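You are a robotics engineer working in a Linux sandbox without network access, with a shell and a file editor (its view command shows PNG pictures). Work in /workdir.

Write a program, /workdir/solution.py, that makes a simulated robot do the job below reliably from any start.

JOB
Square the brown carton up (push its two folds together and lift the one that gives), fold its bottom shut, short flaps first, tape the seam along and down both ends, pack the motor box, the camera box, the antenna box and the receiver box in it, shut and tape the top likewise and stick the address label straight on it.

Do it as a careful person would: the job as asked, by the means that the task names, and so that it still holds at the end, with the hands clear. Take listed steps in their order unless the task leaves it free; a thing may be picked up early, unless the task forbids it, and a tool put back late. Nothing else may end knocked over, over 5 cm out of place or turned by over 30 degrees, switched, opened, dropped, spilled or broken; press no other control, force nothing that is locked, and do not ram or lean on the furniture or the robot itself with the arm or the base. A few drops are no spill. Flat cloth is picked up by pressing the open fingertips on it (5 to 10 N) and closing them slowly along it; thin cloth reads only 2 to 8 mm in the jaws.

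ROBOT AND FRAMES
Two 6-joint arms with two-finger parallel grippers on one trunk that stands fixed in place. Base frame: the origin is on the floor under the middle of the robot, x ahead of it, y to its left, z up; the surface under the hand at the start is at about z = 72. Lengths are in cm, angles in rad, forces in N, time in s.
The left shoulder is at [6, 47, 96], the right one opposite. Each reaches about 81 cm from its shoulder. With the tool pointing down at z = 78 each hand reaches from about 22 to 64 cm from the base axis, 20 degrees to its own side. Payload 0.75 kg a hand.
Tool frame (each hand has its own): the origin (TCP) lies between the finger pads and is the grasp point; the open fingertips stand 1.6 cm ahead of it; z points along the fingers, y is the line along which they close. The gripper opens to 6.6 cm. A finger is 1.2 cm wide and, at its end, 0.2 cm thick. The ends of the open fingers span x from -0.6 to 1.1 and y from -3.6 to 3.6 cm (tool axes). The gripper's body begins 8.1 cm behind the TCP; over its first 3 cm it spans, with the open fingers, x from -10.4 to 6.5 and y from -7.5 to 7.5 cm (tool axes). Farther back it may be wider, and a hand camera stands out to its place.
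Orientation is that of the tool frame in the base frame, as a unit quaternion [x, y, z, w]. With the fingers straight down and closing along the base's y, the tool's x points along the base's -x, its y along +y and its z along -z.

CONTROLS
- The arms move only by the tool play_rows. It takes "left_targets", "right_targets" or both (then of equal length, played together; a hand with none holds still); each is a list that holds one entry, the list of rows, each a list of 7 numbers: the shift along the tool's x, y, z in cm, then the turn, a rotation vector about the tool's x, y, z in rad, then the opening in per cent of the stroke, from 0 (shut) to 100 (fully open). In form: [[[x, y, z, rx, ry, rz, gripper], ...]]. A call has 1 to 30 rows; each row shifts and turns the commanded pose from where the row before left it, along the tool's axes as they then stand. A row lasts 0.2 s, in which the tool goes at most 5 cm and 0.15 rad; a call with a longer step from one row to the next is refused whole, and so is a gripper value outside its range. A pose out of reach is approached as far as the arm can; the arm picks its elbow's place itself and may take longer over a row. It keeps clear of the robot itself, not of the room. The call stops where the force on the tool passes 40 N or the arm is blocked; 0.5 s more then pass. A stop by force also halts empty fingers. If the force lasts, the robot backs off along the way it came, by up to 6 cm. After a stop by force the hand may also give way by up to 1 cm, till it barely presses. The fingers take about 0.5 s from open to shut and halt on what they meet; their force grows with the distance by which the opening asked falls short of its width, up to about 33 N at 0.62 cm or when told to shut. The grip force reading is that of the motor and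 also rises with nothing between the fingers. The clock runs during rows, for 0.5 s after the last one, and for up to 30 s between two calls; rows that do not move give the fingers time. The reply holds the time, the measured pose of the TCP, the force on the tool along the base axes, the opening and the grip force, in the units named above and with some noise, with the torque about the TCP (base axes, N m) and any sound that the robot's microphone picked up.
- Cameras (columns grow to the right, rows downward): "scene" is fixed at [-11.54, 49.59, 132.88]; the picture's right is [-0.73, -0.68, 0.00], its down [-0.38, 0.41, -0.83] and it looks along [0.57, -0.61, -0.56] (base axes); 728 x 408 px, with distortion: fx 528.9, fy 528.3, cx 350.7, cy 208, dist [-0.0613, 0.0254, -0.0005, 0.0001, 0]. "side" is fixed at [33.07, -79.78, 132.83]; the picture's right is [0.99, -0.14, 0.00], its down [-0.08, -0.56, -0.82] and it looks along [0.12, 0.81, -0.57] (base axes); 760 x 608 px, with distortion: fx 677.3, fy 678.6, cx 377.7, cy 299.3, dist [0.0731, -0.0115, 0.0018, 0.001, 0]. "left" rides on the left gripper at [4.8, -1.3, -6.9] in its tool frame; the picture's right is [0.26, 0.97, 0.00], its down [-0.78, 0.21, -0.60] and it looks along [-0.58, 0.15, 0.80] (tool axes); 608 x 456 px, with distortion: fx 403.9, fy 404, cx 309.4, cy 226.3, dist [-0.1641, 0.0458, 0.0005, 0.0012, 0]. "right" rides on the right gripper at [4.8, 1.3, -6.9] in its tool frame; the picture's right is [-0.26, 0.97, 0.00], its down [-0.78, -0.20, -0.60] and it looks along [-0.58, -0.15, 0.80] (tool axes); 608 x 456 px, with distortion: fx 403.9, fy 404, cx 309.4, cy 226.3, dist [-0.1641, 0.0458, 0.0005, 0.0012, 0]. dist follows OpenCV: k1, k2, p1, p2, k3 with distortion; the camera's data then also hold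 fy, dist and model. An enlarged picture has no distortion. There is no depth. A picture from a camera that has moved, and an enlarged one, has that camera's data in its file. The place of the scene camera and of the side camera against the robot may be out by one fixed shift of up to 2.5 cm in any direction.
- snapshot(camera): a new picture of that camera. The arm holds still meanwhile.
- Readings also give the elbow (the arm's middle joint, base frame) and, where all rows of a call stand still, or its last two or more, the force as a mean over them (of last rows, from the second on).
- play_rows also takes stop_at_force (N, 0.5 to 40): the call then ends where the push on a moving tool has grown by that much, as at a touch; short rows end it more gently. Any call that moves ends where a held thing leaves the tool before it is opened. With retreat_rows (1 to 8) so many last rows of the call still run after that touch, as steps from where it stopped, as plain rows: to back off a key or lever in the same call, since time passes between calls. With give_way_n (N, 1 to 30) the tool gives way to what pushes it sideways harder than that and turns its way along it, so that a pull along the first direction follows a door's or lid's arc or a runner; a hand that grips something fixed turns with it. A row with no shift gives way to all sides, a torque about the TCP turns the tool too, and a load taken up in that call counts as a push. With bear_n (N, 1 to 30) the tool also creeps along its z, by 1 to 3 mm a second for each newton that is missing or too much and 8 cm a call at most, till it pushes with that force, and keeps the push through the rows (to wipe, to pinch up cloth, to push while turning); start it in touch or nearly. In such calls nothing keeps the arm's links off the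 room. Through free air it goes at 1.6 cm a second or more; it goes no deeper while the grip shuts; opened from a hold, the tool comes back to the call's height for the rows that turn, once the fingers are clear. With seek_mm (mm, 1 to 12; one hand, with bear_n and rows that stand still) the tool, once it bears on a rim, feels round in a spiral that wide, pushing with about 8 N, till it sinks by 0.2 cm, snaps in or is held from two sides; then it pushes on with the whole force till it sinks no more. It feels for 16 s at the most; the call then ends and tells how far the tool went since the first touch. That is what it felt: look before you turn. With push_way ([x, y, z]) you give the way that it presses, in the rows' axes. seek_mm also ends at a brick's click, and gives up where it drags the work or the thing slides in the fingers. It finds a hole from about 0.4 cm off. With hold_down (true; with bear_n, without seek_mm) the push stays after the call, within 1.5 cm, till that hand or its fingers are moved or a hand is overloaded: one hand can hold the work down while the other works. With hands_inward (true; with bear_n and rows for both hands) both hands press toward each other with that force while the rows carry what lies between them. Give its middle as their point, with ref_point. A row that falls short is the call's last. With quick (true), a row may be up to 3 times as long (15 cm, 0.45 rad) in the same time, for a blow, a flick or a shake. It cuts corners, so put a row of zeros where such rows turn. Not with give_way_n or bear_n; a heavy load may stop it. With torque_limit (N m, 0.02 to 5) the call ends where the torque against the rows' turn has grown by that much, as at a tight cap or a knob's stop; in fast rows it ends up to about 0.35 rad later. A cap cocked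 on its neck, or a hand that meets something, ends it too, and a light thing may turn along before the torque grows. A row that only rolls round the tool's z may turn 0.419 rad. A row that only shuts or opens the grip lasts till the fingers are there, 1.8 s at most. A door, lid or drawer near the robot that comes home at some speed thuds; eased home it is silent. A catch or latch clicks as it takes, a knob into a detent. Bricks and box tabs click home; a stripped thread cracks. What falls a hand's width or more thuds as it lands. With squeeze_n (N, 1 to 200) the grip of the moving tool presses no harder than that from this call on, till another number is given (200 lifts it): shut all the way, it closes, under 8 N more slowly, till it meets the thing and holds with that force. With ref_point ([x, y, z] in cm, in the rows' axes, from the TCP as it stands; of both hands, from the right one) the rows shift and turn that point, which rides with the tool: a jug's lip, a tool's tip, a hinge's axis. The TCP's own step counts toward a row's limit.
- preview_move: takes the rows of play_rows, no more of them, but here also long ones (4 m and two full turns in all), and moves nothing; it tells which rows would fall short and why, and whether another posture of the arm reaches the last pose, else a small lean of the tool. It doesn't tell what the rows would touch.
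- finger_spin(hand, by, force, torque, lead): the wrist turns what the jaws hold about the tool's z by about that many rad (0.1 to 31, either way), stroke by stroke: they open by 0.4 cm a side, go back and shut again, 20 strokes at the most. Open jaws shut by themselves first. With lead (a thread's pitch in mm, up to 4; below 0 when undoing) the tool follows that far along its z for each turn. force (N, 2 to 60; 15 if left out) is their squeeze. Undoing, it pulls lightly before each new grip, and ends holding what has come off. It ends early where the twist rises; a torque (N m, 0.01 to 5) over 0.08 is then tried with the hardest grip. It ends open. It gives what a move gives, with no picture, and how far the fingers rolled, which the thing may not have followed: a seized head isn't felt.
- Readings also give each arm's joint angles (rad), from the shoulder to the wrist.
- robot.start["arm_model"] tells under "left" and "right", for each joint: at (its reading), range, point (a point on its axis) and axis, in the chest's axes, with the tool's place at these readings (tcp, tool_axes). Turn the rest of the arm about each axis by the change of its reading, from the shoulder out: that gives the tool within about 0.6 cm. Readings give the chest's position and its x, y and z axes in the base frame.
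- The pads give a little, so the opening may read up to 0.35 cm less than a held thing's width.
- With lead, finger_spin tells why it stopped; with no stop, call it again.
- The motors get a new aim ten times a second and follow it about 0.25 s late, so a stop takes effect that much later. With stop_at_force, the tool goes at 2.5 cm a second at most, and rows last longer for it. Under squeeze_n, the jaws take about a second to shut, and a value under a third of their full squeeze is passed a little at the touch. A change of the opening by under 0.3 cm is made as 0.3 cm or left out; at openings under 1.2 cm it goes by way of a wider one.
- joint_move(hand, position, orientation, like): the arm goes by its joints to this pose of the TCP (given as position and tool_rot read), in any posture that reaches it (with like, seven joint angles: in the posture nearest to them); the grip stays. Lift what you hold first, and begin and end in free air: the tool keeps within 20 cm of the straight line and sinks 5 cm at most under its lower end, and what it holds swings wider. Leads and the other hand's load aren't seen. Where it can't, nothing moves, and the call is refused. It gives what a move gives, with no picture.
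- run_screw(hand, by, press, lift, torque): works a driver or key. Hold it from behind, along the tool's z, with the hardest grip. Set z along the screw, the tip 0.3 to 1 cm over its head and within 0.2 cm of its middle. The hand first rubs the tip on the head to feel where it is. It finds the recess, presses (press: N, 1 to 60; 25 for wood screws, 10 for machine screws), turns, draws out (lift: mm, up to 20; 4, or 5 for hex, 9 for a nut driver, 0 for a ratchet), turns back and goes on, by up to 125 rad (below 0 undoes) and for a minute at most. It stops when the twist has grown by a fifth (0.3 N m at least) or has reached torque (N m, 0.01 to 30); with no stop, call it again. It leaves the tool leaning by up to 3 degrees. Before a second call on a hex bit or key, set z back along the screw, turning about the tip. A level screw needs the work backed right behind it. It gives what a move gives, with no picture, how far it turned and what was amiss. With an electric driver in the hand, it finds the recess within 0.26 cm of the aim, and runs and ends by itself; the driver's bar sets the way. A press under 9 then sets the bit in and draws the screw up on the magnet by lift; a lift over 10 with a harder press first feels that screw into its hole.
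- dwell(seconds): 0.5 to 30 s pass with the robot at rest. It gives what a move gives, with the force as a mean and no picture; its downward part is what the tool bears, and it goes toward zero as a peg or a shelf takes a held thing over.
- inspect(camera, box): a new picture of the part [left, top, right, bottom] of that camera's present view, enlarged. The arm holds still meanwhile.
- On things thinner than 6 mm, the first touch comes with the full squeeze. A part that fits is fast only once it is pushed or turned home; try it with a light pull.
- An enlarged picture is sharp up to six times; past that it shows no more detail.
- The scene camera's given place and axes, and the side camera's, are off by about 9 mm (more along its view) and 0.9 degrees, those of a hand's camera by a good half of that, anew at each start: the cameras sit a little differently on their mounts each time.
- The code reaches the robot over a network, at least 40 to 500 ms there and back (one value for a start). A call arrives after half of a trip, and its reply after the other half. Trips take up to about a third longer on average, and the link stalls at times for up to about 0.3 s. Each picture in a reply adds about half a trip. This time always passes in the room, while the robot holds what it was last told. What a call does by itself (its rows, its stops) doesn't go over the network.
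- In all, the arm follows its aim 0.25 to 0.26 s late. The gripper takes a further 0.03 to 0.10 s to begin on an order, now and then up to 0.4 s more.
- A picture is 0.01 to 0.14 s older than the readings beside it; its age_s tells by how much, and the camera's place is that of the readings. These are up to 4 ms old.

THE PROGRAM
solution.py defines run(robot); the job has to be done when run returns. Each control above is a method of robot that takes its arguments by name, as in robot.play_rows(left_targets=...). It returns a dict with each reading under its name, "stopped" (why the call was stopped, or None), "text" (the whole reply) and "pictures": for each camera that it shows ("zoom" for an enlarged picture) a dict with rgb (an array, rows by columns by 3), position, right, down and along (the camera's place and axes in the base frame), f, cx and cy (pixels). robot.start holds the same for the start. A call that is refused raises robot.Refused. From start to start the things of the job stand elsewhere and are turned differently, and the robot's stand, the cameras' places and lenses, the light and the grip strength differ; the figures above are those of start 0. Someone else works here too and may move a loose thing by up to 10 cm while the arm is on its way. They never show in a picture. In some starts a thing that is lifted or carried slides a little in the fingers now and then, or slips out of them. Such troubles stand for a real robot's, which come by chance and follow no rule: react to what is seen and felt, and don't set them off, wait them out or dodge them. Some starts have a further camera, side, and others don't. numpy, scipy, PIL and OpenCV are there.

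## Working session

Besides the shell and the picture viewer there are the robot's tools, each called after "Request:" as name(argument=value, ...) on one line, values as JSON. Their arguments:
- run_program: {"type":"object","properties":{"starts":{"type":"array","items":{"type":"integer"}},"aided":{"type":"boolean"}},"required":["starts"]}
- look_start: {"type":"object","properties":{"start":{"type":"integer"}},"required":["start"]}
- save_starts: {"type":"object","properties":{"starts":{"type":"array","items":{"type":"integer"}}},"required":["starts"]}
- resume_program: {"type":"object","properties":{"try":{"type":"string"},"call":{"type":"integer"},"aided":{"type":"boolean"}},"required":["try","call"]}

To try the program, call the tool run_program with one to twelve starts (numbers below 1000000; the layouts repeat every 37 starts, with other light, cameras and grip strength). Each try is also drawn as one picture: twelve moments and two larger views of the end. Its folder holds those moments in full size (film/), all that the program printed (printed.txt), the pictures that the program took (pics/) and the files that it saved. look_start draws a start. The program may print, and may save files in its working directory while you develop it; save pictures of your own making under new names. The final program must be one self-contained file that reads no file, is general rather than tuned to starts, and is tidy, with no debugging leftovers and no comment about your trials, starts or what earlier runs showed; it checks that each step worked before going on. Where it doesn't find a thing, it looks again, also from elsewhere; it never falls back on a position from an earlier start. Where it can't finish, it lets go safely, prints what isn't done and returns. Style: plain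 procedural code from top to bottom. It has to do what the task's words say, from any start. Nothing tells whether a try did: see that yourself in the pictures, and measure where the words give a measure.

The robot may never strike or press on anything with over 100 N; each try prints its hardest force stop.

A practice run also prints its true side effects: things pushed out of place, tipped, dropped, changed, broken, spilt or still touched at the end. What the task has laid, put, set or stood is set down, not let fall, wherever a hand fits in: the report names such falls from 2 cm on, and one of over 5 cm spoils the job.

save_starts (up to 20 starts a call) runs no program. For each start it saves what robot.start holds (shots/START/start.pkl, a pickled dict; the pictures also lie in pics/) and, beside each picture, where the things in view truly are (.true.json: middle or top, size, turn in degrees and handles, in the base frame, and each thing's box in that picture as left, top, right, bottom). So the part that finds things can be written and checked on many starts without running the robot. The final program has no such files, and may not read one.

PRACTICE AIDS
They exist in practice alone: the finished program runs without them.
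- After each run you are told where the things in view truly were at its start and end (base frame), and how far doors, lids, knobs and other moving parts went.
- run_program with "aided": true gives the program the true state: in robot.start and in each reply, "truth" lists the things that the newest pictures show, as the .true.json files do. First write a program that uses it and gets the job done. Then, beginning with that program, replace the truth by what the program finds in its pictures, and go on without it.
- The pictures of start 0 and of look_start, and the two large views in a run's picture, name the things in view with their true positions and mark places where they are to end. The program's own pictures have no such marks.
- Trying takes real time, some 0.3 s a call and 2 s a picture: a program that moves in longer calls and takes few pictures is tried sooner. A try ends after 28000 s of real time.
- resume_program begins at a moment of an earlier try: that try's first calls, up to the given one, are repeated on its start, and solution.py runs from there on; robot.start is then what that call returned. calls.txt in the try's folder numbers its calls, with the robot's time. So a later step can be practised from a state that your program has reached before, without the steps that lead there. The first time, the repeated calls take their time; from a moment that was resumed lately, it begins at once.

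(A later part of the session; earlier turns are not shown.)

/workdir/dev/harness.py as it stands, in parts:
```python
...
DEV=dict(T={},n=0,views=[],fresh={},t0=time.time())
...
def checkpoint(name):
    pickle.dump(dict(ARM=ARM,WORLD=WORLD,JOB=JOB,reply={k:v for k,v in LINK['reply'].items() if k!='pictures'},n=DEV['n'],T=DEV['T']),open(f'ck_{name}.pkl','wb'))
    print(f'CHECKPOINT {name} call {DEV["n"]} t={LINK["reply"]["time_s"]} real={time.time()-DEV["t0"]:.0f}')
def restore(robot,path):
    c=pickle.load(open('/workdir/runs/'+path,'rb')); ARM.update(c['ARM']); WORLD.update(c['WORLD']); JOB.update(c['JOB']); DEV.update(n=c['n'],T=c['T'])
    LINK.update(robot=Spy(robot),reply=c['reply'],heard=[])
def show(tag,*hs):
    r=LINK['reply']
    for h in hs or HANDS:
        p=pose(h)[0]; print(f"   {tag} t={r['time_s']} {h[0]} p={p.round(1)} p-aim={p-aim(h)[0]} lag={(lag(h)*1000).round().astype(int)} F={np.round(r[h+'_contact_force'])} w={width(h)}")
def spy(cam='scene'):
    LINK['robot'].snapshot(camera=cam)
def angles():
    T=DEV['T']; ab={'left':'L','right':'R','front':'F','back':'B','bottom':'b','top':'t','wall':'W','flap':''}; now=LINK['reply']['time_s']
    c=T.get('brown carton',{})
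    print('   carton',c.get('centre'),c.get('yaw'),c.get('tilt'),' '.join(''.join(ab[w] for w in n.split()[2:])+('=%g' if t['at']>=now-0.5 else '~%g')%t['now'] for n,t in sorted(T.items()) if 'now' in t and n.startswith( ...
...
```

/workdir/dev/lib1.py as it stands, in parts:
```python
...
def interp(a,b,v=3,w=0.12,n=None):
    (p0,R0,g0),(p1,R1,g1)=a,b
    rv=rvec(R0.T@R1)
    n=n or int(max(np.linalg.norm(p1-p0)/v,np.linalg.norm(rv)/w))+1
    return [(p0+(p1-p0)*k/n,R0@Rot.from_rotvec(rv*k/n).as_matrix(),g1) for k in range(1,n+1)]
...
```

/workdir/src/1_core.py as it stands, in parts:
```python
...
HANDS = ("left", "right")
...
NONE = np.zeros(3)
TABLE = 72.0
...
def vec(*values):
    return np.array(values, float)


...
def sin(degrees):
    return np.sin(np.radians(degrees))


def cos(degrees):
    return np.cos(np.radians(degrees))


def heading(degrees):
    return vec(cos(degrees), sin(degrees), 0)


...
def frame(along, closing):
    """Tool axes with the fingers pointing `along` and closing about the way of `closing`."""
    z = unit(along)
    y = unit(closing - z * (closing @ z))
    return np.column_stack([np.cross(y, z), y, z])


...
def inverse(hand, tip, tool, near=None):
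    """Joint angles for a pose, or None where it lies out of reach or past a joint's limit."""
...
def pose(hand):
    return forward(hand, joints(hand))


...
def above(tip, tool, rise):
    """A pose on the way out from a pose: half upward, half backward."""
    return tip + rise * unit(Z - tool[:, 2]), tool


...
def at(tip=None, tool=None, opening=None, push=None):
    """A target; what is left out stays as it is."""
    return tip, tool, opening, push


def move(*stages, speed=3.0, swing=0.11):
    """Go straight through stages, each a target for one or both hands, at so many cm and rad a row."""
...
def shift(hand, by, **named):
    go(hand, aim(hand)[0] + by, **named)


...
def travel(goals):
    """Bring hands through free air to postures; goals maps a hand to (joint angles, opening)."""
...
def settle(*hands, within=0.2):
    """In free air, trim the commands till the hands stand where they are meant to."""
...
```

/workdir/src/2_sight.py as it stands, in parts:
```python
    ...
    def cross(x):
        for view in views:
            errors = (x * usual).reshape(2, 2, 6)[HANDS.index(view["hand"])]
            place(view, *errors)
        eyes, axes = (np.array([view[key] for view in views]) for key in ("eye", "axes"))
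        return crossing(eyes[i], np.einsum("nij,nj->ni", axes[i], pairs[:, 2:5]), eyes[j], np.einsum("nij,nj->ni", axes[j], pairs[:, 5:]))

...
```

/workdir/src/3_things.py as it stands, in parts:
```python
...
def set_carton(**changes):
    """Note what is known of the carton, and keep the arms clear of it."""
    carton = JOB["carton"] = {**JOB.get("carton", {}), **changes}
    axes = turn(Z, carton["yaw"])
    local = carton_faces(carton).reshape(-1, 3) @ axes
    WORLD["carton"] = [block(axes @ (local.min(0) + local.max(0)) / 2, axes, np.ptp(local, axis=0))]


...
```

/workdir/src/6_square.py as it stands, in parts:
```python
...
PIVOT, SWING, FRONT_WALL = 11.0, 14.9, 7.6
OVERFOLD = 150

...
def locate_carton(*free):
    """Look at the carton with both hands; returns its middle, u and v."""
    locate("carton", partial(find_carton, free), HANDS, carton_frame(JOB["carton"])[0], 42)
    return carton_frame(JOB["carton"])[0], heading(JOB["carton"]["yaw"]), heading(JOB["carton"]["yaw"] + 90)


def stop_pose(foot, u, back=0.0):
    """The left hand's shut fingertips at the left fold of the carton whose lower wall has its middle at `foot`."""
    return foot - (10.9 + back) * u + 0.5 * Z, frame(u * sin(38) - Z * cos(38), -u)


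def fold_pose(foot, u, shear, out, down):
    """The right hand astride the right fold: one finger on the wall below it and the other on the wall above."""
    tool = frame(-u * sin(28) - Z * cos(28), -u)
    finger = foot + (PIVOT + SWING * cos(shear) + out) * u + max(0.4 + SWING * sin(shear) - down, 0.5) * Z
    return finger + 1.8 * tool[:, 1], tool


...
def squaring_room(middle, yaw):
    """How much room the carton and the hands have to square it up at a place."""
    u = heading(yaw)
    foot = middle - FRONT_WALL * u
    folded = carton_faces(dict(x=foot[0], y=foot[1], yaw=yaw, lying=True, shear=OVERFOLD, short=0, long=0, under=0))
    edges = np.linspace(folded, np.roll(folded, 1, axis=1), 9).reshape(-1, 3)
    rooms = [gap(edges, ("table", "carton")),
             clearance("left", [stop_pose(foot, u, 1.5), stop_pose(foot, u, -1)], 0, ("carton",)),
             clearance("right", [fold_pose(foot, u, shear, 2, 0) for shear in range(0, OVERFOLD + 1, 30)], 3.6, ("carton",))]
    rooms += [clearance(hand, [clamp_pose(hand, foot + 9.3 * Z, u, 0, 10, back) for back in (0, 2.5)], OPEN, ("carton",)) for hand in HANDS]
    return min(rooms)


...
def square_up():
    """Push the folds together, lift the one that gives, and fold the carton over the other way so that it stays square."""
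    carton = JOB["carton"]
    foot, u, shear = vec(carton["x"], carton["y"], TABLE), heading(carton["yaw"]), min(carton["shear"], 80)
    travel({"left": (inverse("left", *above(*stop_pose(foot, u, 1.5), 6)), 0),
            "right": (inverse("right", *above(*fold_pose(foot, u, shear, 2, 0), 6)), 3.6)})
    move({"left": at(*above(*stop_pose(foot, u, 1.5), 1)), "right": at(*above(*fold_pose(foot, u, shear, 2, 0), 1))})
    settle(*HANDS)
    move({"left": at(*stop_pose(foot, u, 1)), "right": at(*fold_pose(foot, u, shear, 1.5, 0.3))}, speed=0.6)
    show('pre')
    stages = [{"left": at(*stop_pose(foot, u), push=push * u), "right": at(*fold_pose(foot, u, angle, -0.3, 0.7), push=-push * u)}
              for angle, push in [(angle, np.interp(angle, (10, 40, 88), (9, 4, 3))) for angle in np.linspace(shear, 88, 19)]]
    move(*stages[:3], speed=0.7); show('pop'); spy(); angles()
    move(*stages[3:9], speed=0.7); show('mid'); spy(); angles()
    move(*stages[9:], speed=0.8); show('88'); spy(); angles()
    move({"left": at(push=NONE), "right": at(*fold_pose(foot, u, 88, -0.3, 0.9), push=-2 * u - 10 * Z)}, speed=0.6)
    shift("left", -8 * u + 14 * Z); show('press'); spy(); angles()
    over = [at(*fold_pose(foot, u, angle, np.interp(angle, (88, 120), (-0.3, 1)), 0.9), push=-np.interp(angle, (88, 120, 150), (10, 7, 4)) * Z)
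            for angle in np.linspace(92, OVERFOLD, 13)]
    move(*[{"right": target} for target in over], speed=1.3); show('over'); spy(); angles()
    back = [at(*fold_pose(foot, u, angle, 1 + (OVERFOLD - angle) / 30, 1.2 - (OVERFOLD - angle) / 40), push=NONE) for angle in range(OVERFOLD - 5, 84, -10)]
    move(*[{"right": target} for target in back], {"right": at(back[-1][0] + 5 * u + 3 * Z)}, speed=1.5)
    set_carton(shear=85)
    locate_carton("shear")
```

```bash
cd /workdir && mkdir -p bak && cp -r src bak/src_0330 && cat runs/019_start18/printed.txt; cat runs/020_start18/printed.txt | head -20; cat runs/022_start18/printed.txt | head -30; cat dev/mont.py
```

```text
settled t=7.6 l p=[42.9 11.9 73.8] p-c=[-0.11 -0.04  0.01] lag=[ 1 -1  1 -2 -8  7] F=[-4.  3. -0.] Fe=[-1.5  1.5  3.4] w=0.0
settled t=7.6 r p=[ 43.  -30.3  74. ] p-c=[ 0.05 -0.12 -0.03] lag=[ 1  0  0  6  4 -7] F=[-4. -1. -1.] Fe=[ 0.4  0.  -2.2] w=5.3
in t=9.4 l p=[43.2 10.9 73.8] p-c=[0.24 0.26 0.07] lag=[ 6  3  0  8  1 -4] F=[-9.  7.  6.] Fe=[-0.3  1.1  0. ] w=0.0
in t=9.4 r p=[ 43.1 -28.1  74.2] p-c=[ 0.13 -0.25  0.14] lag=[ 7  6 -6 -8  4 14] F=[-10.  -5.   5.] Fe=[ 1.1 -0.5  2.2] w=5.3
CHECKPOINT in 10.7
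push t=11.9 l p=[43.8 10.9 73.7] p-c=[ 0.77  1.02 -0.1 ] lag=[23  1 -2 15  2 -4] F=[-10.  12.   8.] Fe=[-0.2  3.7  1.7] w=0.0
push t=11.9 r p=[ 43.5 -28.1  74.3] p-c=[ 0.54 -1.02  0.21] lag=[26  8 -6 -2  6  8] F=[-10.  -9.   8.] Fe=[ 1.2 -3.3  6.5] w=5.3
   carton [41.8, -1.1, 72.2] -91.0 0 Bb=0 Bt=0 BW=178 Fb=0 Ft=0 Lb=0 Lt=0 LW=2
push t=13.7 l p=[44.3 10.7 73.7] p-c=[ 1.35  1.66 -0.11] lag=[38  2 -4 16  4  1] F=[-11.  14.  10.] Fe=[0.4 5.4 3.4] w=0.0
push t=13.7 r p=[ 43.8 -28.2  74.3] p-c=[ 0.78 -1.89 -0.02] lag=[45  4 -6 14  6 23] F=[ -5. -10.  -5.] Fe=[ 1.  -6.1  8. ] w=5.3
   carton [42.1, -1.2, 72.2] -93.0 0 Bb=0 Bt=0 BW=178 Fb=0 Ft=0 Lb=0 Lt=0 LW=2
push t=15.4 l p=[44.8 10.6 73.6] p-c=[ 1.83  2.35 -0.12] lag=[55  4 -9 13  2 11] F=[-12.  19.  11.] Fe=[0.1 8.2 7.5] w=0.0
push t=15.4 r p=[ 43.6 -28.2  74.4] p-c=[ 0.64 -2.75 -0.55] lag=[ 62  -5 -13  19   5  35] F=[ -4. -14. -10.] Fe=[ 0.9 -8.8 12.2] w=5.3
   carton [42.5, -1.3, 72.2] -94.0 0 Bb=0 Bt=0 BW=177.3 Fb=0 Ft=0 Lb=0 Lt=0 LW=2.7
push t=17.4 l p=[45.4 10.5 73.6] p-c=[ 2.44  3.05 -0.11] lag=[ 71   7 -13  14   5  15] F=[-14.  24.  13.] Fe=[0.8 9.8 9.1] w=0.0
push t=17.4 r p=[ 44.  -28.2  75.2] p-c=[ 0.99 -3.57 -0.7 ] lag=[ 83  -8 -11  25  -1  44] F=[ -5. -17.  -9.] Fe=[ -0.1 -12.5  18.9] w=5.3
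   carton [43.0, -1.4, 72.2] -94.0 0 Bb=0 Bt=0 BW=174.3 Fb=0 Ft=0 Lb=0 Lt=0 LW=5.6 Rb=-0
push t=19.2 l p=[46.2 10.4 73.7] p-c=[ 3.16  3.72 -0.1 ] lag=[ 88   6 -10  20   2  13] F=[-14.  27.  14.] Fe=[ 0.  13.3 12.7] w=0.0
push t=19.2 r p=[ 44.4 -28.3  76.4] p-c=[ 1.39 -4.37 -0.67] lag=[102  -6 -12  33  -3  46] F=[ -4. -21.  -7.] Fe=[ -0.5 -15.5  23.7] w=5.32
   carton [43.6, -1.6, 72.2] -95.0 0 Bb=0 Bt=0 BW=169.9 Fb=0 Ft=0 Lb=0 Lt=0 LW=10.1 Rb=-0
CHECKPOINT pop 21.0
45 t=24.1 l p=[45.5 11.  73.6] p-c=[ 0.98  1.2  -0.2 ] lag=[30 -5  2  5 -5 14] F=[ 13.  -4. -10.] Fe=[-0.8  5.2  6. ] w=0.0
45 t=24.1 r p=[ 42.3 -23.7  84.3] p-c=[ 0.46 -1.08 -0.06] lag=[26  3 -5  8  0 -4] F=[-1. -5. -8.] Fe=[ 0.  -3.9  6.5] w=5.3
   carton [42.3, -1.0, 72.2] -97.0 0 Bb=0 Bt=-0 BW=135.7 Fb=0 Ft=0 Lb=0 Lt=0 LW=44.3 Rb=-0
88 t=28.4 l p=[45.3 10.9 73.5] p-c=[ 0.78  1.08 -0.22] lag=[25 -4  2 12 -4  3] F=[ 2.  5. -2.] Fe=[-1.1  4.7  4.2] w=0.0
88 t=28.4 r p=[ 43.5 -14.   88.8] p-c=[ 0.78 -1.25  0.34] lag=[27 12 -5 14 -7 -7] F=[-13. -13.   2.] Fe=[-1.2 -5.2  6.9] w=5.32
   carton [42.1, -1.2, 72.3] -97.0 0 Bb=0 Bt=0 BW=92 Fb=0 Ft=0 Lb=0 Lt=0 LW=88 Rb=-0 Rt=-0.1 RW=88
CHECKPOINT sq 30.2
   carton [41.6, -1.9, 72.2] -97.0 0 Bb=0 Bt=0 BW=145.6 Fb=0.5 Ft=0 Lb=0 Lt=0 LW=34.4 Rb=-0 Rt=-0.1 RW=88
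CHECKPOINT rest 37.5
top t=40.1 r p=[ 39.  -23.7  83.1] p-c=[-0.03 -0.01  0.23] lag=[-2  9 -4  5  3 -2] F=[3. 0. 5.] Fe=[ 0.4  0.6 -2.6] w=5.3
   carton [41.6, -2.0, 72.2] -97.0 0 Bb=0 Bt=0 BW=145.8 Fb=0.5 Ft=0 Lb=0 Lt=0 LW=34.2 Rb=-0 Rt=-0.1 RW=88
top39 t=42.0 r p=[ 39.2 -22.   83.2] p-c=[-0.04 -0.07  0.1 ] lag=[ 2  5 -6 -5  3  6] F=[-10.  -4.   2.] Fe=[0.5 0.1 1.1] w=5.3
   carton [41.6, -2.0, 72.2] -97.0 0 Bb=0 Bt=0 BW=146.5 Fb=0.5 Ft=0 Lb=0 Lt=0 LW=33.5 Rb=-0 Rt=-0.1 RW=88
top49 t=44.1 r p=[ 39.2 -20.3  84.8] p-c=[-0.21 -0.2  -0.17] lag=[ 0  2 -9  4  3 -2] F=[-1. -0. -8.] Fe=[ 0.6  0.5 -1.8] w=5.3
   carton [41.6, -2.0, 72.2] -97.0 0 Bb=0 Bt=0 BW=146.5 Fb=0.5 Ft=0 Lb=0 Lt=0 LW=33.5 Rb=-0 Rt=-0.1 RW=88
top64 t=46.6 r p=[ 39.7 -17.1  87.2] p-c=[-0.1  -0.2   0.07] lag=[ 1  6 -5  6 -3 -4] F=[-10.  -6.  -0.] Fe=[-0.7 -0.9  0.2] w=5.3
   carton [41.6, -2.0, 72.2] -97.0 0 Bb=0 Bt=0 BW=146.5 Fb=0.5 Ft=0 Lb=0 Lt=0 LW=33.5 Rb=-0 Rt=-0.1 RW=88
top88 t=49.7 r p=[ 40.5 -11.3  88.7] p-c=[-0.04 -0.25  0.12] lag=[ 0  9 -9 11  4 -9] F=[-10.  -8.   1.] Fe=[ 0.9  0.8 -3.2] w=5.3
   carton [41.6, -2.0, 72.2] -97.0 0 Bb=0 Bt=0 BW=146.5 Fb=0.5 Ft=0 Lb=0 Lt=0 LW=33.5 Rb=-0 Rt=-0.1 RW=88
CHECKPOINT top 51.4
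pre t=42.7 r p=[ 38.6 -26.1  82.6] p-c=[0.01 0.06 0.23] lag=[-1  6  0  3 -2 -1] F=[2. 0. 5.] Fe=[-0.8 -0.3  0.2] w=3.6
   carton [41.6, -2.0, 72.2] -97.0 0 Bb=0 Bt=0 BW=145.6 Fb=0.5 Ft=0 Lb=0 Lt=0 LW=34.4 Rb=-0 Rt=-0.1 RW=34.4
th60 t=46.2 r p=[ 40.  -19.5  87.2] p-c=[ 0.48 -0.93  0.32] lag=[24 13 -7  5 -3 -4] F=[ -8. -10.   4.] Fe=[-1.4 -5.1  8.3] w=3.65
   carton [42.4, -1.2, 72.3] -97.0 0 Bb=0 Bt=0 BW=122.7 Fb=0.5 Ft=0 Lb=0 Lt=0 LW=57.3 Rb=-0 Rt=-0.1 RW=57.3
th88 t=49.1 r p=[ 41.  -12.1  89.7] p-c=[ 0.59 -0.4   0.84] lag=[ 14  16   3   2  -3 -12] F=[-10.  -9.   9.] Fe=[-1.3 -3.6  5.8] w=3.56
   carton [42.4, -1.2, 72.3] -97.0 1 Bb=0 Bt=0 BW=91.6 Fb=0.5 Ft=0.1 Lb=0 Lt=0 LW=88.4 Rb=-0 Rt=-0.1 RW=88.4
press t=51.2 r p=[ 41.2 -11.4  89.7] p-c=[0.77 0.3  2.57] lag=[  7  43  14  -7  -3 -25] F=[-3. -5. 28.] Fe=[-2.7 -4.   8.5] w=3.48
   carton [42.6, -1.2, 72.3] -98.0 1 Bb=0 Bt=0 BW=88.7 Fb=0.5 Ft=0.2 Lb=0 Lt=0 LW=91.3 Rb=-0 Rt=-0.1 RW=91.3
CHECKPOINT sq 53.0
   carton [42.7, -1.2, 72.2] -98.0 0 Bb=0 Bt=0 BW=89 Fb=0.5 Ft=0.2 Lb=0 Lt=0 LW=91 Rb=-0 Rt=-0.1 RW=91
th105 t=57.4 r p=[41.6 -7.7 89.2] p-c=[0.83 0.66 2.25] lag=[  0  29  19  -3  10 -19] F=[-5. -4. 14.] Fe=[1.2 1.2 0.5] w=3.35
   carton [42.7, -1.2, 72.2] -98.0 0 Bb=0 Bt=0 BW=75.2 Fb=0.5 Ft=0.2 Lb=0 Lt=0 LW=104.8 Rb=-0 Rt=-0.1 RW=104.8
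th120 t=59.5 r p=[41.8 -4.7 87.8] p-c=[0.68 0.86 2.08] lag=[ -6  25  20   7  15 -23] F=[-2.  0. 10.] Fe=[ 2.9  4.3 -5.9] w=3.37
   carton [41.9, -3.1, 72.2] -97.0 0 Bb=0 Bt=0 BW=55.2 Fb=0.4 Ft=0.2 Lb=0 Lt=0 LW=124.8 Rb=-0 Rt=-0.1 RW=124.8
th135 t=61.5 r p=[42.6 -2.5 85.4] p-c=[1.03 0.02 1.73] lag=[ 10  23  15  13   0 -19] F=[-11. -13.  15.] Fe=[-0.2 -1.9  1. ] w=3.55
   carton [42.5, -2.9, 72.2] -97.0 0 Bb=0 Bt=0 BW=45 Fb=0.4 Ft=0.2 Lb=0 Lt=0 LW=135 Rb=-0 Rt=-0.1 RW=135
  stopped: stopped in row 4 (right hand): the force on the tool passed its limit at 40 N (the readings are from after the stop); the commanded pose is now the measured one
th150 t=64.0 r p=[43.9  0.1 85.5] p-c=[0. 0. 0.] lag=[0 0 0 0 0 0] F=[4. 5. 1.] Fe=[ 0.  0. -0.] w=3.56
   carton [43.9, -0.2, 72.2] -98.0 0 Bb=0 Bt=0 BW=45 Fb=0.4 Ft=0.2 Lb=0 Lt=0 LW=135 Rb=-0 Rt=-0.1 RW=135
CHECKPOINT over 65.8
th120 t=69.2 r p=[41.3 -6.7 87.4] p-c=[ 0.26 -0.08  0.26] lag=[ 4  6 -6 -9 13 12] F=[ 8. 11. -2.] Fe=[2.3 2.1 0.6] w=3.54
   carton [41.6, -4.7, 72.2] -97.0 0 Bb=0 Bt=0 BW=56.2 Fb=0.4 Ft=0.2 Lb=0 Lt=0 LW=123.8 Rb=-0 Rt=-0.1 RW=123.8
th90 t=72.9 r p=[ 40.2 -15.3  89.9] p-c=[ 0.21 -0.32 -0.  ] lag=[ 7  4 -8 -4 10  9] F=[10.  9. -3.] Fe=[2.1 0.9 0.1] w=3.59
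   carton [41.6, -4.7, 72.2] -97.0 0 Bb=0 Bt=0 BW=91.4 Fb=0.4 Ft=0.2 Lb=0 Lt=0 LW=88.6 Rb=-0 Rt=-0.1 RW=88.6
   carton [41.6, -4.7, 72.2] -97.0 0 Bb=0 Bt=0 BW=92.1 Fb=0.4 Ft=0.2 Lb=0 Lt=0 LW=87.9 Rb=-0 Rt=-0.1 RW=87.9
   carton [41.6, -4.7, 72.2] -97.0 0 Bb=0 Bt=0 BW=92.1 Fb=0.4 Ft=0.2 Lb=0 Lt=0 LW=87.9 Rb=-0 Rt=-0.1 RW=87.9
CHECKPOINT free 79.1
#!/usr/bin/env python3
import sys,cv2,numpy as np,os
# mont.py out ncols width files...
out,n,w=sys.argv[1],int(sys.argv[2]),int(sys.argv[3])
ims=[]
for f in sys.argv[4:]:
    im=cv2.imread(f)
    if im is None: continue
    h=int(im.shape[0]*w/im.shape[1]); im=cv2.resize(im,(w,h),interpolation=cv2.INTER_AREA if w<im.shape[1] else cv2.INTER_CUBIC)
    cv2.putText(im,os.path.basename(f)[:-4],(4,14),0,0.45,(0,255,255),1); ims.append(im)
rows=[]
for i in range(0,len(ims),n):
    r=ims[i:i+n]; H=max(a.shape[0] for a in r)
    r=[np.pad(a,((0,H-a.shape[0]),(0,0),(0,0))) for a in r]
    while len(r)<n: r.append(np.zeros_like(r[0]))
    rows.append(np.hstack(r))
cv2.imwrite(out,np.vstack(rows),[cv2.IMWRITE_JPEG_QUALITY,90])
```

```bash
cd /workdir && python3 -c "
import cv2,numpy as np
ims=[cv2.imread('runs/059_start0/pics/%d_scene.png'%i)[100:330,200:520] for i in (124,126)]
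cv2.imwrite('v/a.jpg',cv2.resize(np.hstack(ims),None,fx=2,fy=2,interpolation=cv2.INTER_CUBIC))"; cat runs/059_start0/calls.txt | tail -12 | cut -c1-200
```

```text
92 138.9 s snapshot
93 142.3 s play_rows
94 143.3 s play_rows
95 144.3 s play_rows
96 145.1 s play_rows
97 145.9 s play_rows
98 147.1 s play_rows
99 149.3 s play_rows
100 149.4 s snapshot
101 152.5 s play_rows
102 152.6 s snapshot
103 154.8 s play_rows
```

View /workdir/v/a.jpg

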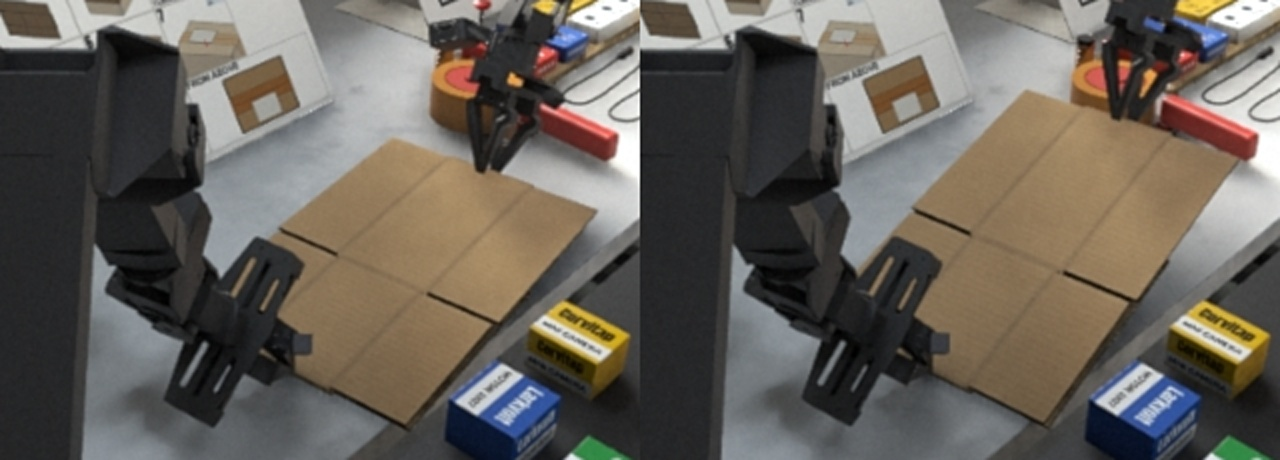

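```bash
cd /workdir && python3 - <<'E'
p='src/6_square.py'; s=open(p).read()
s=s.replace("OVERFOLD = 150","OVERFOLD = 135").replace("range(0, OVERFOLD + 1, 30)","range(0, OVERFOLD + 1, 27)")
a=s.index("    show('pre')")
s=s[:a]+'''    show('pre')
    angles_ = [shear, shear] + [angle for angle in (4, 7, 10, 14, 19, *range(24, 89, 4)) if angle > shear]
    stages = [{"left": at(*stop_pose(foot, u), push=push * u), "right": at(*fold_pose(foot, u, angle, 0, 0.7), push=-push * u)}
              for angle, push in zip(angles_, np.interp(angles_, (12, 40, 88), (17, 6, 4)))]
    move(*stages[:2], speed=0.6); show('push'); spy(); angles()
    move(*stages[2:5], speed=0.5); show('pop'); spy(); angles()
    move(*stages[5:10], speed=0.7); show('mid'); spy(); angles()
    move(*stages[10:], speed=1.1); show('88'); spy(); angles()
    move({"left": at(push=NONE), "right": at(*fold_pose(foot, u, 88, -0.3, 0.9), push=-2 * u - 10 * Z)}, speed=0.6)
    shift("left", -8 * u + 14 * Z); show('press'); spy(); angles()
    over = [at(*fold_pose(foot, u, angle, np.interp(angle, (88, 120), (-0.3, 1)), 0.9), push=-np.interp(angle, (88, 120), (10, 6)) * Z)
            for angle in np.linspace(92, OVERFOLD, 10)]
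    move(*[{"right": target} for target in over], speed=1.3); show('over'); spy(); angles()
    back = [at(*fold_pose(foot, u, angle, 1.4 + (OVERFOLD - angle) / 30, 0.8 - (OVERFOLD - angle) / 40), push=NONE) for angle in range(OVERFOLD - 5, 84, -10)]
    move(*[{"right": target} for target in back], {"right": at(back[-1][0] + 5 * u + 3 * Z)}, speed=1.5)
    set_carton(shear=85)
    locate_carton("shear")
'''
open(p,'w').write(s)
E
cat > dev/m3.py <<'E'
def main(robot):
    restore(robot,'059_start0/ck_placed.pkl')
    square_up(); angles()
    checkpoint('squared')
E
dev/mk dev/m3.py
```

```text
03:30:48
```

Request:
resume_program(try="059_start0", call=92, aided=true)

```text
start 0: the program ran to its end; ended at 169 s after 22 calls; force stops 0; side effects: ct motor is still touched; ct camera is still touched; ct antenna is still touched; ct receiver is still touched; picture: runs/060_start0/film.png
truly, at the start (base frame, cm): brown carton middle [44.3, -10.8, 72.2], turned -108.0 degrees; motor box middle [37.4, 23.9, 74.0], turned 157.0 degrees; brown carton inside top [40.1, -9.4, 79.8], turned -108.0 degrees; camera box middle [31.3, 6.9, 73.8], turned 117.0 degrees; antenna box middle [46.6, 22.0, 73.4], turned -79.0 degrees; receiver box middle [41.0, 9.2, 73.2], turned 88.0 degrees; address label middle [56.1, 13.2, 79.5], turned -66.0 degrees; label feeder middle [59.6, 14.8, 75.7], turned -66.0 degrees; brown carton left bottom flap middle [37.3, -4.9, 72.8], turned to 0.0 degrees (shut 90.0, open 0.0); brown carton back bottom flap middle [31.3, -22.4, 73.1], turned to 0.0 degrees (shut 90.0, open 0.0); brown carton front bottom flap middle [35.9, -8.1, 72.2], turned to 0.0 degrees (shut 90.0, open 0.0); brown carton back wall middle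 [39.8, -25.1, 73.1], turned to 178.0 degrees (shut 90.0, open 0.0); brown carton right bottom flap middle [30.6, -25.8, 72.4], turned to -0.0 degrees (shut 90.0, open 0.0); brown carton left wall middle [45.4, -7.5, 72.8], turned to 2.0 degrees (shut 90.0, open 0.0); brown carton right wall middle [38.7, -28.4, 72.4], turned to 2.0 degrees (shut 90.0, open 0.0); brown carton back top flap middle [48.2, -27.8, 73.1], turned to 0.0 degrees (shut 90.0, open 0.0)
truly, at the end (base frame, cm): brown carton middle [38.6, -5.7, 72.2], turned -86.0 degrees; motor box middle [13.9, 4.6, 85.3], turned 89.0 degrees; brown carton inside top [34.1, -6.0, 79.8], turned -86.0 degrees; camera box middle [14.1, -5.1, 85.1], turned 178.0 degrees; antenna box middle [4.1, 4.7, 84.7], turned 179.0 degrees; receiver box middle [3.9, -4.9, 84.5], turned -1.0 degrees; address label middle [56.1, 13.2, 79.5], turned -66.0 degrees; brown carton back bottom flap middle [30.8, -21.2, 73.1], turned to 0.0 degrees (shut 90.0, open 0.0); brown carton left bottom flap middle [29.9, -2.8, 72.8], turned to 0.2 degrees (shut 90.0, open 0.0); brown carton right bottom flap middle [31.4, -24.7, 72.4], turned to 0.0 degrees (shut 90.0, open 0.0); brown carton left wall middle [38.3, -2.1, 72.8], turned to 2.0 degrees (shut 90.0, open 0.0); brown carton back wall middle [39.7, -20.6, 73.1], turned to 178.0 degrees (shut 90.0, open 0.0); brown carton right wall middle [39.9, -24.1, 72.4], turned to 2.0 degrees (shut 90.0, open 0.0); brown carton front bottom flap middle [29.7, -6.3, 72.2], turned to 0.1 degrees (shut 90.0, open 0.0); brown carton left top flap middle [46.8, -1.5, 72.8], turned to 0.0 degrees (shut 90.0, open 0.0); brown carton back top flap middle [48.5, -20.0, 73.1], turned to 0.0 degrees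 (shut 90.0, open 0.0)
truly, parts that move: brown carton left bottom flap turns from 90 (shut) to 0 (open) degrees: 0 at the start, 0 to 0.3 on the way, 0.2 at the end; brown carton back bottom flap turns from 90 (shut) to 0 (open) degrees: 0 at the start, 0 to 0 on the way, 0 at the end; brown carton front bottom flap turns from 90 (shut) to 0 (open) degrees: 0 at the start, 0 to 0.1 on the way, 0.1 at the end; brown carton back wall turns from 90 (shut) to 0 (open) degrees: 178 at the start, 178 to 178 on the way, 178 at the end; brown carton right bottom flap turns from 90 (shut) to 0 (open) degrees: -0 at the start, -0 to -0 on the way, 0 at the end; brown carton left wall turns from 90 (shut) to 0 (open) degrees: 2 at the start, 2 to 2 on the way, 2 at the end; brown carton right wall turns from 90 (shut) to 0 (open) degrees: 2 at the start, 2 to 2 on the way, 2 at the end; brown carton back top flap turns from 90 (shut) to 0 (open) degrees: 0 at the start, 0 to 0 on the way, 0 at the end
   pre t=145.8 l p=[37.4  1.7 72.5] p-aim=[ 0.03  0.04 -0.01] lag=[  0   1   1  12   2 -12] F=[-5.  6.  7.] w=0.0
   pre t=145.8 r p=[ 42.  -35.9  73.5] p-aim=[ 0.02 -0.13  0.05] lag=[ 1  4 -2  4  3 -4] F=[-0. -1.  5.] w=3.61
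   push t=147.9 l p=[35.1 -2.3 74. ] p-aim=[-2.38 -2.97  1.49] lag=[-67  14  19 -20   5 -22] F=[-5.  7.  6.] w=0.0
   push t=147.9 r p=[ 40.6 -30.2  73.7] p-aim=[-1.22  4.09  0.37] lag=[-92  -2   0 -62 -15  -8] F=[ 2. -0.  2.] w=3.61
   carton [38.6, -6.4, 72.2] -85.0 0 Bb~0 Bt~0 BW=178 Fb=0.1 Ft=0 Lb=0.3 Lt=0 LW=2 Rb=0 Rt=-0 RW=2
   pop t=149.6 l p=[35.1 -2.3 74. ] p-aim=[-2.36 -3.    1.52] lag=[-67  14  20 -20   5 -22] F=[-4.  5.  6.] w=0.0
   pop t=149.6 r p=[ 40.3 -30.   75.2] p-aim=[-1.47  4.07  0.06] lag=[-89 -13  -1 -71 -19   5] F=[ 9.  1. -8.] w=3.61
   carton [38.6, -6.3, 72.2] -85.0 0 Bb~0 Bt~0 BW=178 Fb=0.1 Ft=0 Lb=0.3 Lt=0 LW=2 Rb=0 Rt=-0 RW=2
   mid t=152.6 l p=[36.3 -1.3 73.5] p-aim=[-1.15 -1.94  1.04] lag=[-38   7  20  -3   1 -16] F=[-0.  1.  5.] w=0.0
   mid t=152.6 r p=[ 40.7 -29.9  80.4] p-aim=[-0.85  2.16 -0.08] lag=[-44 -11  -2 -45  -8   5] F=[-1.  0. -8.] w=3.61
   carton [38.6, -6.3, 72.2] -85.0 0 Bb~0 Bt~0 BW=178 Fb=0.1 Ft=0 Lb=0.3 Lt=0 LW=2 Rb=0 Rt=-0 RW=2
   88 t=156.3 l p=[37.1 -0.4 73.1] p-aim=[-0.4  -1.06  0.56] lag=[-20   2  17  18   5 -30] F=[-4.  4.  6.] w=0.0
   88 t=156.3 r p=[ 39.7 -19.3  87.7] p-aim=[-0.34  0.71  0.28] lag=[-14   5  -2 -16   4   4] F=[-8. -5.  2.] w=3.61
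   carton [38.6, -6.3, 72.2] -85.0 0 Bb=0 Bt=0 BW=178 Fb=0.1 Ft=0 Lb=0.3 Lt=0 LW=2 Rb~0 Rt~-0 RW=2
   press t=159.7 l p=[36.7  8.3 86.6] p-aim=[ 0.18 -0.27  0.05] lag=[-2 -5  9 -4  3  5] F=[ 8. -8. -6.] w=0.0
   press t=159.7 r p=[ 39.8 -19.9  86.5] p-aim=[-0.2  -0.21 -0.71] lag=[ -7 -10  -4  24   7   1] F=[-1. -0.  3.] w=3.61
   carton [38.6, -5.7, 72.2] -86.0 0 Bb=0 Bt=0 BW=178 Fb~0.1 Ft~0 Lb=0.2 Lt=0 LW=2 Rb=0 Rt=-0 RW=2
   over t=162.5 l p=[36.5  8.4 86.5] p-aim=[ 0.03 -0.16 -0.05] lag=[-2 -4  5 -2  1  1] F=[ 8. -7. -6.] w=0.0
   over t=162.5 r p=[ 38.9 -11.   82. ] p-aim=[ 0.14 -0.93 -0.86] lag=[  7  -6 -13  30  10  -5] F=[-8. -7.  4.] w=3.61
   carton [38.6, -5.7, 72.2] -86.0 0 Bb=0 Bt=0 BW=178 Fb=0.1 Ft=0 Lb=0.2 Lt=0 LW=2 Rb~0 Rt~-0 RW=2
     169.0 carton  x 39.8 y -20.4 yaw -85.1 shear 181.3 err [-0.1  0.7 -0.6] yaw 0.9 q=0.97 cpu 0.7
   carton [38.6, -5.7, 72.2] -86.0 0 Bb=0 Bt=0 BW=178 Fb=0.1 Ft~0 Lb=0.2 Lt=0 LW=2 Rb=0 Rt~-0 RW=2
CHECKPOINT squared call 114 t=169.0 real=45
END t 169.0 calls 114 real 45
```

```bash
cd /workdir && python3 - <<'E'
p='src/6_square.py'; s=open(p).read()
a=s.index("    move({\"left\": at(*stop_pose(foot, u, 1)),"); b=s.index("    move({\"left\": at(push=NONE), \"right\"")
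s=s[:a]+'''    move({"left": at(*stop_pose(foot, u, 1.5), push=-4 * Z), "right": at(*fold_pose(foot, u, shear, 1.5, 0.7), push=-3 * Z)}, speed=0.6)
    show('pre')
    angles_ = [shear] + [angle for angle in (4, 7, 10, 14, 19, *range(24, 89, 4)) if angle > shear]
    stages = [{"left": at(*stop_pose(foot, u), push=push * u - 4 * Z), "right": at(*fold_pose(foot, u, angle, 0, 0.7), push=-push * (u + 0.007 * angle * Z))}
              for angle, push in zip(angles_, np.interp(angles_, (12, 40, 88), (17, 6, 4)))]
    stages.insert(0, {"left": at(*stop_pose(foot, u), push=5 * u - 4 * Z), "right": at(*fold_pose(foot, u, shear, 0, 0.7), push=-5 * u - 3 * Z)})
    move(*stages[:2], speed=0.6); show('push'); spy(); angles()
    move(*stages[2:5], speed=0.5); show('pop'); spy(); angles()
    move(*stages[5:10], speed=0.7); show('mid'); spy(); angles()
    move(*stages[10:], speed=1.1); show('88'); spy(); angles()
'''+s[b:]
open(p,'w').write(s)
E
dev/mk dev/m3.py
```

```text
03:32:59
```

Request:
resume_program(try="059_start0", call=92, aided=true)

```text
start 0: the program ran to its end; ended at 159 s after 14 calls; force stops 1, the hardest at 40 N; side effects: ct carton back is still touched; ct carton left is still touched; ct motor is still touched; ct camera is still touched; ct antenna is still touched; ct receiver is still touched; picture: runs/061_start0/film.png
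truly, at the start (base frame, cm): brown carton middle [44.3, -10.8, 72.2], turned -108.0 degrees; motor box middle [37.4, 23.9, 74.0], turned 157.0 degrees; brown carton inside top [40.1, -9.4, 79.8], turned -108.0 degrees; camera box middle [31.3, 6.9, 73.8], turned 117.0 degrees; antenna box middle [46.6, 22.0, 73.4], turned -79.0 degrees; receiver box middle [41.0, 9.2, 73.2], turned 88.0 degrees; address label middle [56.1, 13.2, 79.5], turned -66.0 degrees; label feeder middle [59.6, 14.8, 75.7], turned -66.0 degrees; brown carton left bottom flap middle [37.3, -4.9, 72.8], turned to 0.0 degrees (shut 90.0, open 0.0); brown carton back bottom flap middle [31.3, -22.4, 73.1], turned to 0.0 degrees (shut 90.0, open 0.0); brown carton front bottom flap middle [35.9, -8.1, 72.2], turned to 0.0 degrees (shut 90.0, open 0.0); brown carton back wall middle [39.8, -25.1, 73.1], turned to 178.0 degrees (shut 90.0, open 0.0); brown carton right bottom flap middle [30.6, -25.8, 72.4], turned to -0.0 degrees (shut 90.0, open 0.0); brown carton left wall middle [45.4, -7.5, 72.8], turned to 2.0 degrees (shut 90.0, open 0.0); brown carton right wall middle [38.7, -28.4, 72.4], turned to 2.0 degrees (shut 90.0, open 0.0); brown carton back top flap middle [48.2, -27.8, 73.1], turned to 0.0 degrees (shut 90.0, open 0.0)
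truly, at the end (base frame, cm): brown carton middle [38.7, -5.2, 78.2], turned -81.0 degrees; motor box middle [13.9, 4.6, 85.3], turned 89.0 degrees; brown carton inside top [34.2, -1.7, 85.0], turned -81.0 degrees; camera box middle [14.1, -5.1, 85.1], turned 178.0 degrees; antenna box middle [4.0, 4.7, 84.7], turned 179.0 degrees; receiver box middle [3.9, -4.9, 84.5], turned -1.0 degrees; address label middle [56.1, 13.2, 79.5], turned -66.0 degrees; brown carton right wall middle [41.2, -20.6, 88.1], turned to 2.0 degrees (shut 90.0, open 0.0); brown carton back wall middle [40.7, -17.3, 86.8], turned to 178.0 degrees (shut 90.0, open 0.0); brown carton left wall middle [38.2, -1.9, 76.9], turned to 2.0 degrees (shut 90.0, open 0.0); brown carton right top flap middle [49.6, -19.6, 87.5], turned to -0.0 degrees (shut 90.0, open 0.0); brown carton right bottom flap middle [32.7, -21.6, 88.6], turned to 0.0 degrees (shut 90.0, open 0.0); brown carton back top flap middle [49.5, -16.3, 86.2], turned to 0.0 degrees (shut 90.0, open 0.0); brown carton back bottom flap middle [31.9, -18.4, 87.3], turned to 0.0 degrees (shut 90.0, open 0.0); brown carton left bottom flap middle [29.8, -2.9, 77.4], turned to 0.2 degrees (shut 90.0, open 0.0); brown carton left top flap middle [46.7, -0.8, 76.5], turned to -2.2 degrees (shut 90.0, open 0.0)
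truly, parts that move: brown carton left bottom flap turns from 90 (shut) to 0 (open) degrees: 0 at the start, 0 to 0.3 on the way, 0.2 at the end; brown carton back bottom flap turns from 90 (shut) to 0 (open) degrees: 0 at the start, 0 to 0 on the way, 0 at the end; brown carton front bottom flap turns from 90 (shut) to 0 (open) degrees: 0 at the start, 0 to 0.1 on the way, 0.1 at the end; brown carton back wall turns from 90 (shut) to 0 (open) degrees: 178 at the start, 178 to 178 on the way, 178 at the end; brown carton right bottom flap turns from 90 (shut) to 0 (open) degrees: -0 at the start, -0 to -0 on the way, 0 at the end; brown carton left wall turns from 90 (shut) to 0 (open) degrees: 2 at the start, 2 to 2 on the way, 2 at the end; brown carton right wall turns from 90 (shut) to 0 (open) degrees: 2 at the start, 2 to 2 on the way, 2 at the end; brown carton back top flap turns from 90 (shut) to 0 (open) degrees: 0 at the start, 0 to 0 on the way, 0 at the end
147.2 l p=[37.4  0.7 72.1] p-aim=[-0.07  0.01 -0.36] lag=[ -1  -9   6  15   0 -15] F=[-4. 20.  9.] w=0.0
   push t=147.2 r p=[ 41.7 -34.   73.1] p-aim=[-0.07  0.26 -0.24] lag=[  0  -8  -5 -30   6   1] F=[  2. -20.  -2.] w=3.86
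   carton [39.3, -10.6, 72.2] -84.0 0 Bb=0 Bt=0 BW=178 Fb~0.1 Ft~0 Lb=0.3 Lt=0 LW=2 Rb=0 Rt=-0 RW=2
   pop t=149.0 l p=[37.4  0.6 72.2] p-aim=[-0.06 -0.01 -0.34] lag=[ -1  -9   6  11   0 -15] F=[-2. 20.  8.] w=0.0
   pop t=149.0 r p=[ 41.9 -33.9  74.9] p-aim=[ 0.09  0.13 -0.28] lag=[  7 -13  -1 -37   1  14] F=[ 10. -18.  -9.] w=3.86
   carton [39.4, -10.6, 72.7] -84.0 3 Bb=0 Bt=0 BW=178 Fb~0.1 Ft~0 Lb=0.3 Lt=0 LW=2 Rb=0 Rt=-0 RW=2
   mid t=151.9 l p=[37.3  0.5 72.1] p-aim=[-0.18 -0.17 -0.36] lag=[ -4 -11  10  16  -2 -16] F=[1. 7. 4.] w=0.0
   mid t=151.9 r p=[ 41.6 -31.7  80.3] p-aim=[ 0.03  0.38 -0.12] lag=[  1  -9  -2 -34   1  16] F=[ 4. -8. -5.] w=3.7
   carton [39.3, -10.5, 74.9] -84.0 14 Bb=0 Bt=0 BW=178 Fb~0.1 Ft~0 Lb=0.3 Lt=0 LW=2 Rb=0 Rt=-0 RW=2
   88 t=155.9 l p=[37.3  0.5 72.1] p-aim=[-0.19 -0.12 -0.38] lag=[ -4 -11  13  41  -4 -44] F=[-4.  8.  7.] w=0.0
   88 t=155.9 r p=[ 43.1 -24.1  88.3] p-aim=[ 3.08 -4.04  0.9 ] lag=[110  21   5  17   0  73] F=[ -7. -29.  18.] w=3.92
   carton [39.8, -8.9, 78.3] -80.0 34 Bb=0 Bt=0 BW=178 Fb~0.1 Ft~0 Lb=0.3 Lt=0 LW=2 Rb=0 Rt=-0 RW=2
      158.6 STOP stopped in row 4 (left hand): the force on the tool passed its limit at 40 N (the readings are from after the stop); the commanded pose is now the measured one
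Traceback (most recent call last):
  File "solution.py", line 1295, in run
    try: main(robot)
         ~~~~^^^^^^^
  File "solution.py", line 1300, in main
    square_up(); angles()
    ~~~~~~~~~^^
  File "solution.py", line 1222, in square_up
    shift("left", -8 * u + 14 * Z); show('press'); spy(); angles()
    ~~~~~^^^^^^^^^^^^^^^^^^^^^^^^^
  File "solution.py", line 417, in shift
    go(hand, aim(hand)[0] + by, **named)
    ~~^^^^^^^^^^^^^^^^^^^^^^^^^^^^^^^^^^
  File "solution.py", line 413, in go
    move({hand: at(*target, **named)}, speed=speed, swing=swing)
    ~~~~^^^^^^^^^^^^^^^^^^^^^^^^^^^^^^^^^^^^^^^^^^^^^^^^^^^^^^^^
  File "solution.py", line 409, in move
    play(tracks)
    ~~~~^^^^^^^^
  File "solution.py", line 371, in play
    raise Trouble(reply["stopped"])
<run_path>.Trouble: stopped in row 4 (left hand): the force on the tool passed its limit at 40 N (the readings are from after the stop); the commanded pose is now the measured one
END t 158.6 calls 106 real 24
```

```bash
cd /workdir && cat > dev/m4.py <<'E'
def main(robot):
    restore(robot,'059_start0/ck_placed.pkl')
    def truth():
        spy(); c=DEV['T']['brown carton']; return vec(*c['centre'][:2],TABLE),heading(c['yaw'])
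    def lw():
        spy(); T=DEV['T']; return '%.1f/%g'%(T['brown carton left wall']['now'],T['brown carton'].get('tilt',0))
    first=True
    for name,t,cl,op,h in (('A',25,'v',5.3,0.6),('B',45,'v',0,None),('G',35,'v',0,None),('C',20,'v',0,None),('D',0,'v',0,None),('E',0,'u',0,None),('H',45,'u',0,None)):
        foot,u=truth(); v=np.cross(Z,u)
        R=frame(-u*sin(t)-Z*cos(t),-v if cl=='v' else -u); P=foot+26.6*u+(h or 0.3)*Z; d=0*Z if h else -2*Z
        if first: travel({"left": (inverse("left", *above(*stop_pose(foot, u, 1.5), 6)), 0),"right": (inverse("right",P+2*u+5*Z,R), op)}); first=False
        move({"left": at(*above(*stop_pose(foot, u, 1.5), 1)), "right": at(P+2*u+1.5*Z,R,op)}); settle(*HANDS)
        move({"left": at(*stop_pose(foot, u, 1.5), push=-3 * Z), "right": at(P+1.5*u,push=d)}, speed=0.6)
        move({"left": at(*stop_pose(foot, u), push=3*u-3 * Z), "right": at(P,push=d-3*u)},{"left": at(push=6*u-3 * Z), "right": at(push=d-6*u)}, speed=0.6)
        z0=[pose(x)[0][2].round(2) for x in HANDS]; u0=((pose('right')[0]-foot)@u).round(2)
        move({"right": at(P+2.5*Z-0.2*u,push=-6*u)},speed=0.6); out=[lw()]
        for f in (10,14,18):
            move(*[{"left": at(push=f*u-3 * Z), "right": at(push=-f*u)}]*2); out.append(lw())
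        print(name,t,cl,z0,u0,out,pose('right')[0][2].round(1))
        move({"left": at(push=4*u-3 * Z), "right": at(push=-4*u)},{"right": at(P+0.3*Z)},{"left": at(*above(*stop_pose(foot, u, 1.5), 1),push=NONE), "right": at(P+2*u+1*Z,push=NONE)},speed=1)
E
dev/mk dev/m4.py
```

```text
03:35:40
```

Request:
resume_program(try="059_start0", call=92, aided=true)

```text
start 0: the program ran to its end; ended at 161 s after 22 calls; force stops 1, the hardest at 41 N; side effects: ct gun is still touched; ct motor is still touched; ct camera is still touched; ct antenna is still touched; ct receiver is still touched; picture: runs/062_start0/film.png
truly, at the start (base frame, cm): brown carton middle [44.3, -10.8, 72.2], turned -108.0 degrees; motor box middle [37.4, 23.9, 74.0], turned 157.0 degrees; brown carton inside top [40.1, -9.4, 79.8], turned -108.0 degrees; camera box middle [31.3, 6.9, 73.8], turned 117.0 degrees; antenna box middle [46.6, 22.0, 73.4], turned -79.0 degrees; receiver box middle [41.0, 9.2, 73.2], turned 88.0 degrees; address label middle [56.1, 13.2, 79.5], turned -66.0 degrees; label feeder middle [59.6, 14.8, 75.7], turned -66.0 degrees; brown carton left bottom flap middle [37.3, -4.9, 72.8], turned to 0.0 degrees (shut 90.0, open 0.0); brown carton back bottom flap middle [31.3, -22.4, 73.1], turned to 0.0 degrees (shut 90.0, open 0.0); brown carton front bottom flap middle [35.9, -8.1, 72.2], turned to 0.0 degrees (shut 90.0, open 0.0); brown carton back wall middle [39.8, -25.1, 73.1], turned to 178.0 degrees (shut 90.0, open 0.0); brown carton right bottom flap middle [30.6, -25.8, 72.4], turned to -0.0 degrees (shut 90.0, open 0.0); brown carton left wall middle [45.4, -7.5, 72.8], turned to 2.0 degrees (shut 90.0, open 0.0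); brown carton right wall middle [38.7, -28.4, 72.4], turned to 2.0 degrees (shut 90.0, open 0.0); brown carton back top flap middle [48.2, -27.8, 73.1], turned to 0.0 degrees (shut 90.0, open 0.0)
truly, at the end (base frame, cm): brown carton middle [39.5, -11.4, 72.2], turned -84.0 degrees; motor box middle [13.9, 4.6, 85.3], turned 89.0 degrees; brown carton inside top [35.1, -11.8, 79.8], turned -84.0 degrees; camera box middle [14.1, -5.0, 85.1], turned 178.0 degrees; antenna box middle [4.0, 4.7, 84.7], turned 179.0 degrees; receiver box middle [3.9, -4.9, 84.5], turned -1.0 degrees; address label middle [56.1, 13.2, 79.5], turned -66.0 degrees; brown carton left wall middle [39.2, -7.9, 72.8], turned to 2.0 degrees (shut 90.0, open 0.0); brown carton right wall middle [41.4, -29.8, 72.4], turned to 2.0 degrees (shut 90.0, open 0.0); brown carton left top flap middle [47.6, -7.0, 72.8], turned to 0.0 degrees (shut 90.0, open 0.0); brown carton left bottom flap middle [30.7, -8.8, 72.8], turned to 0.3 degrees (shut 90.0, open 0.0); red tape gun middle [50.2, -50.5, 75.3], turned -6.0 degrees; brown carton right top flap middle [49.8, -28.9, 72.4], turned to -0.0 degrees (shut 90.0, open 0.0); brown carton right bottom flap middle [32.9, -30.7, 72.4], turned to 0.0 degrees (shut 90.0, open 0.0); brown carton back wall middle [41.0, -26.3, 73.1], turned to 178.0 degrees (shut 90.0, open 0.0); brown carton front top flap middle [48.3, -10.5, 72.2], turned to 0.0 degrees (shut 90.0, open 0.0)
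truly, parts that move: brown carton left bottom flap turns from 90 (shut) to 0 (open) degrees: 0 at the start, 0 to 0.3 on the way, 0.3 at the end; brown carton back bottom flap turns from 90 (shut) to 0 (open) degrees: 0 at the start, 0 to 0 on the way, 0 at the end; brown carton front bottom flap turns from 90 (shut) to 0 (open) degrees: 0 at the start, 0 to 0.1 on the way, 0.1 at the end; brown carton back wall turns from 90 (shut) to 0 (open) degrees: 178 at the start, 168.4 to 178 on the way, 178 at the end; brown carton right bottom flap turns from 90 (shut) to 0 (open) degrees: -0 at the start, -0 to -0 on the way, 0 at the end; brown carton left wall turns from 90 (shut) to 0 (open) degrees: 2 at the start, 2 to 11.6 on the way, 2 at the end; brown carton right wall turns from 90 (shut) to 0 (open) degrees: 2 at the start, 2 to 11.6 on the way, 2 at the end; brown carton back top flap turns from 90 (shut) to 0 (open) degrees: 0 at the start, 0 to 0 on the way, 0 at the end
A 25 v [np.float64(72.14), np.float64(72.52)] 26.24 ['2.0/3', '4.5/2', '11.1/0', '11.6/0'] 75.2
      161.3 STOP stopped in row 3 (right hand): the force on the tool passed its limit at 41 N (the readings are from after the stop); the commanded pose is now the measured one
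Traceback (most recent call last):
  File "solution.py", line 1295, in run
    try: main(robot)
         ~~~~^^^^^^^
  File "solution.py", line 1310, in main
    move({"left": at(*stop_pose(foot, u, 1.5), push=-3 * Z), "right": at(P+1.5*u,push=d)}, speed=0.6)
    ~~~~^^^^^^^^^^^^^^^^^^^^^^^^^^^^^^^^^^^^^^^^^^^^^^^^^^^^^^^^^^^^^^^^^^^^^^^^^^^^^^^^^^^^^^^^^^^^^
  File "solution.py", line 409, in move
    play(tracks)
    ~~~~^^^^^^^^
  File "solution.py", line 371, in play
    raise Trouble(reply["stopped"])
<run_path>.Trouble: stopped in row 3 (right hand): the force on the tool passed its limit at 41 N (the readings are from after the stop); the commanded pose is now the measured one
END t 161.3 calls 114 real 25
```

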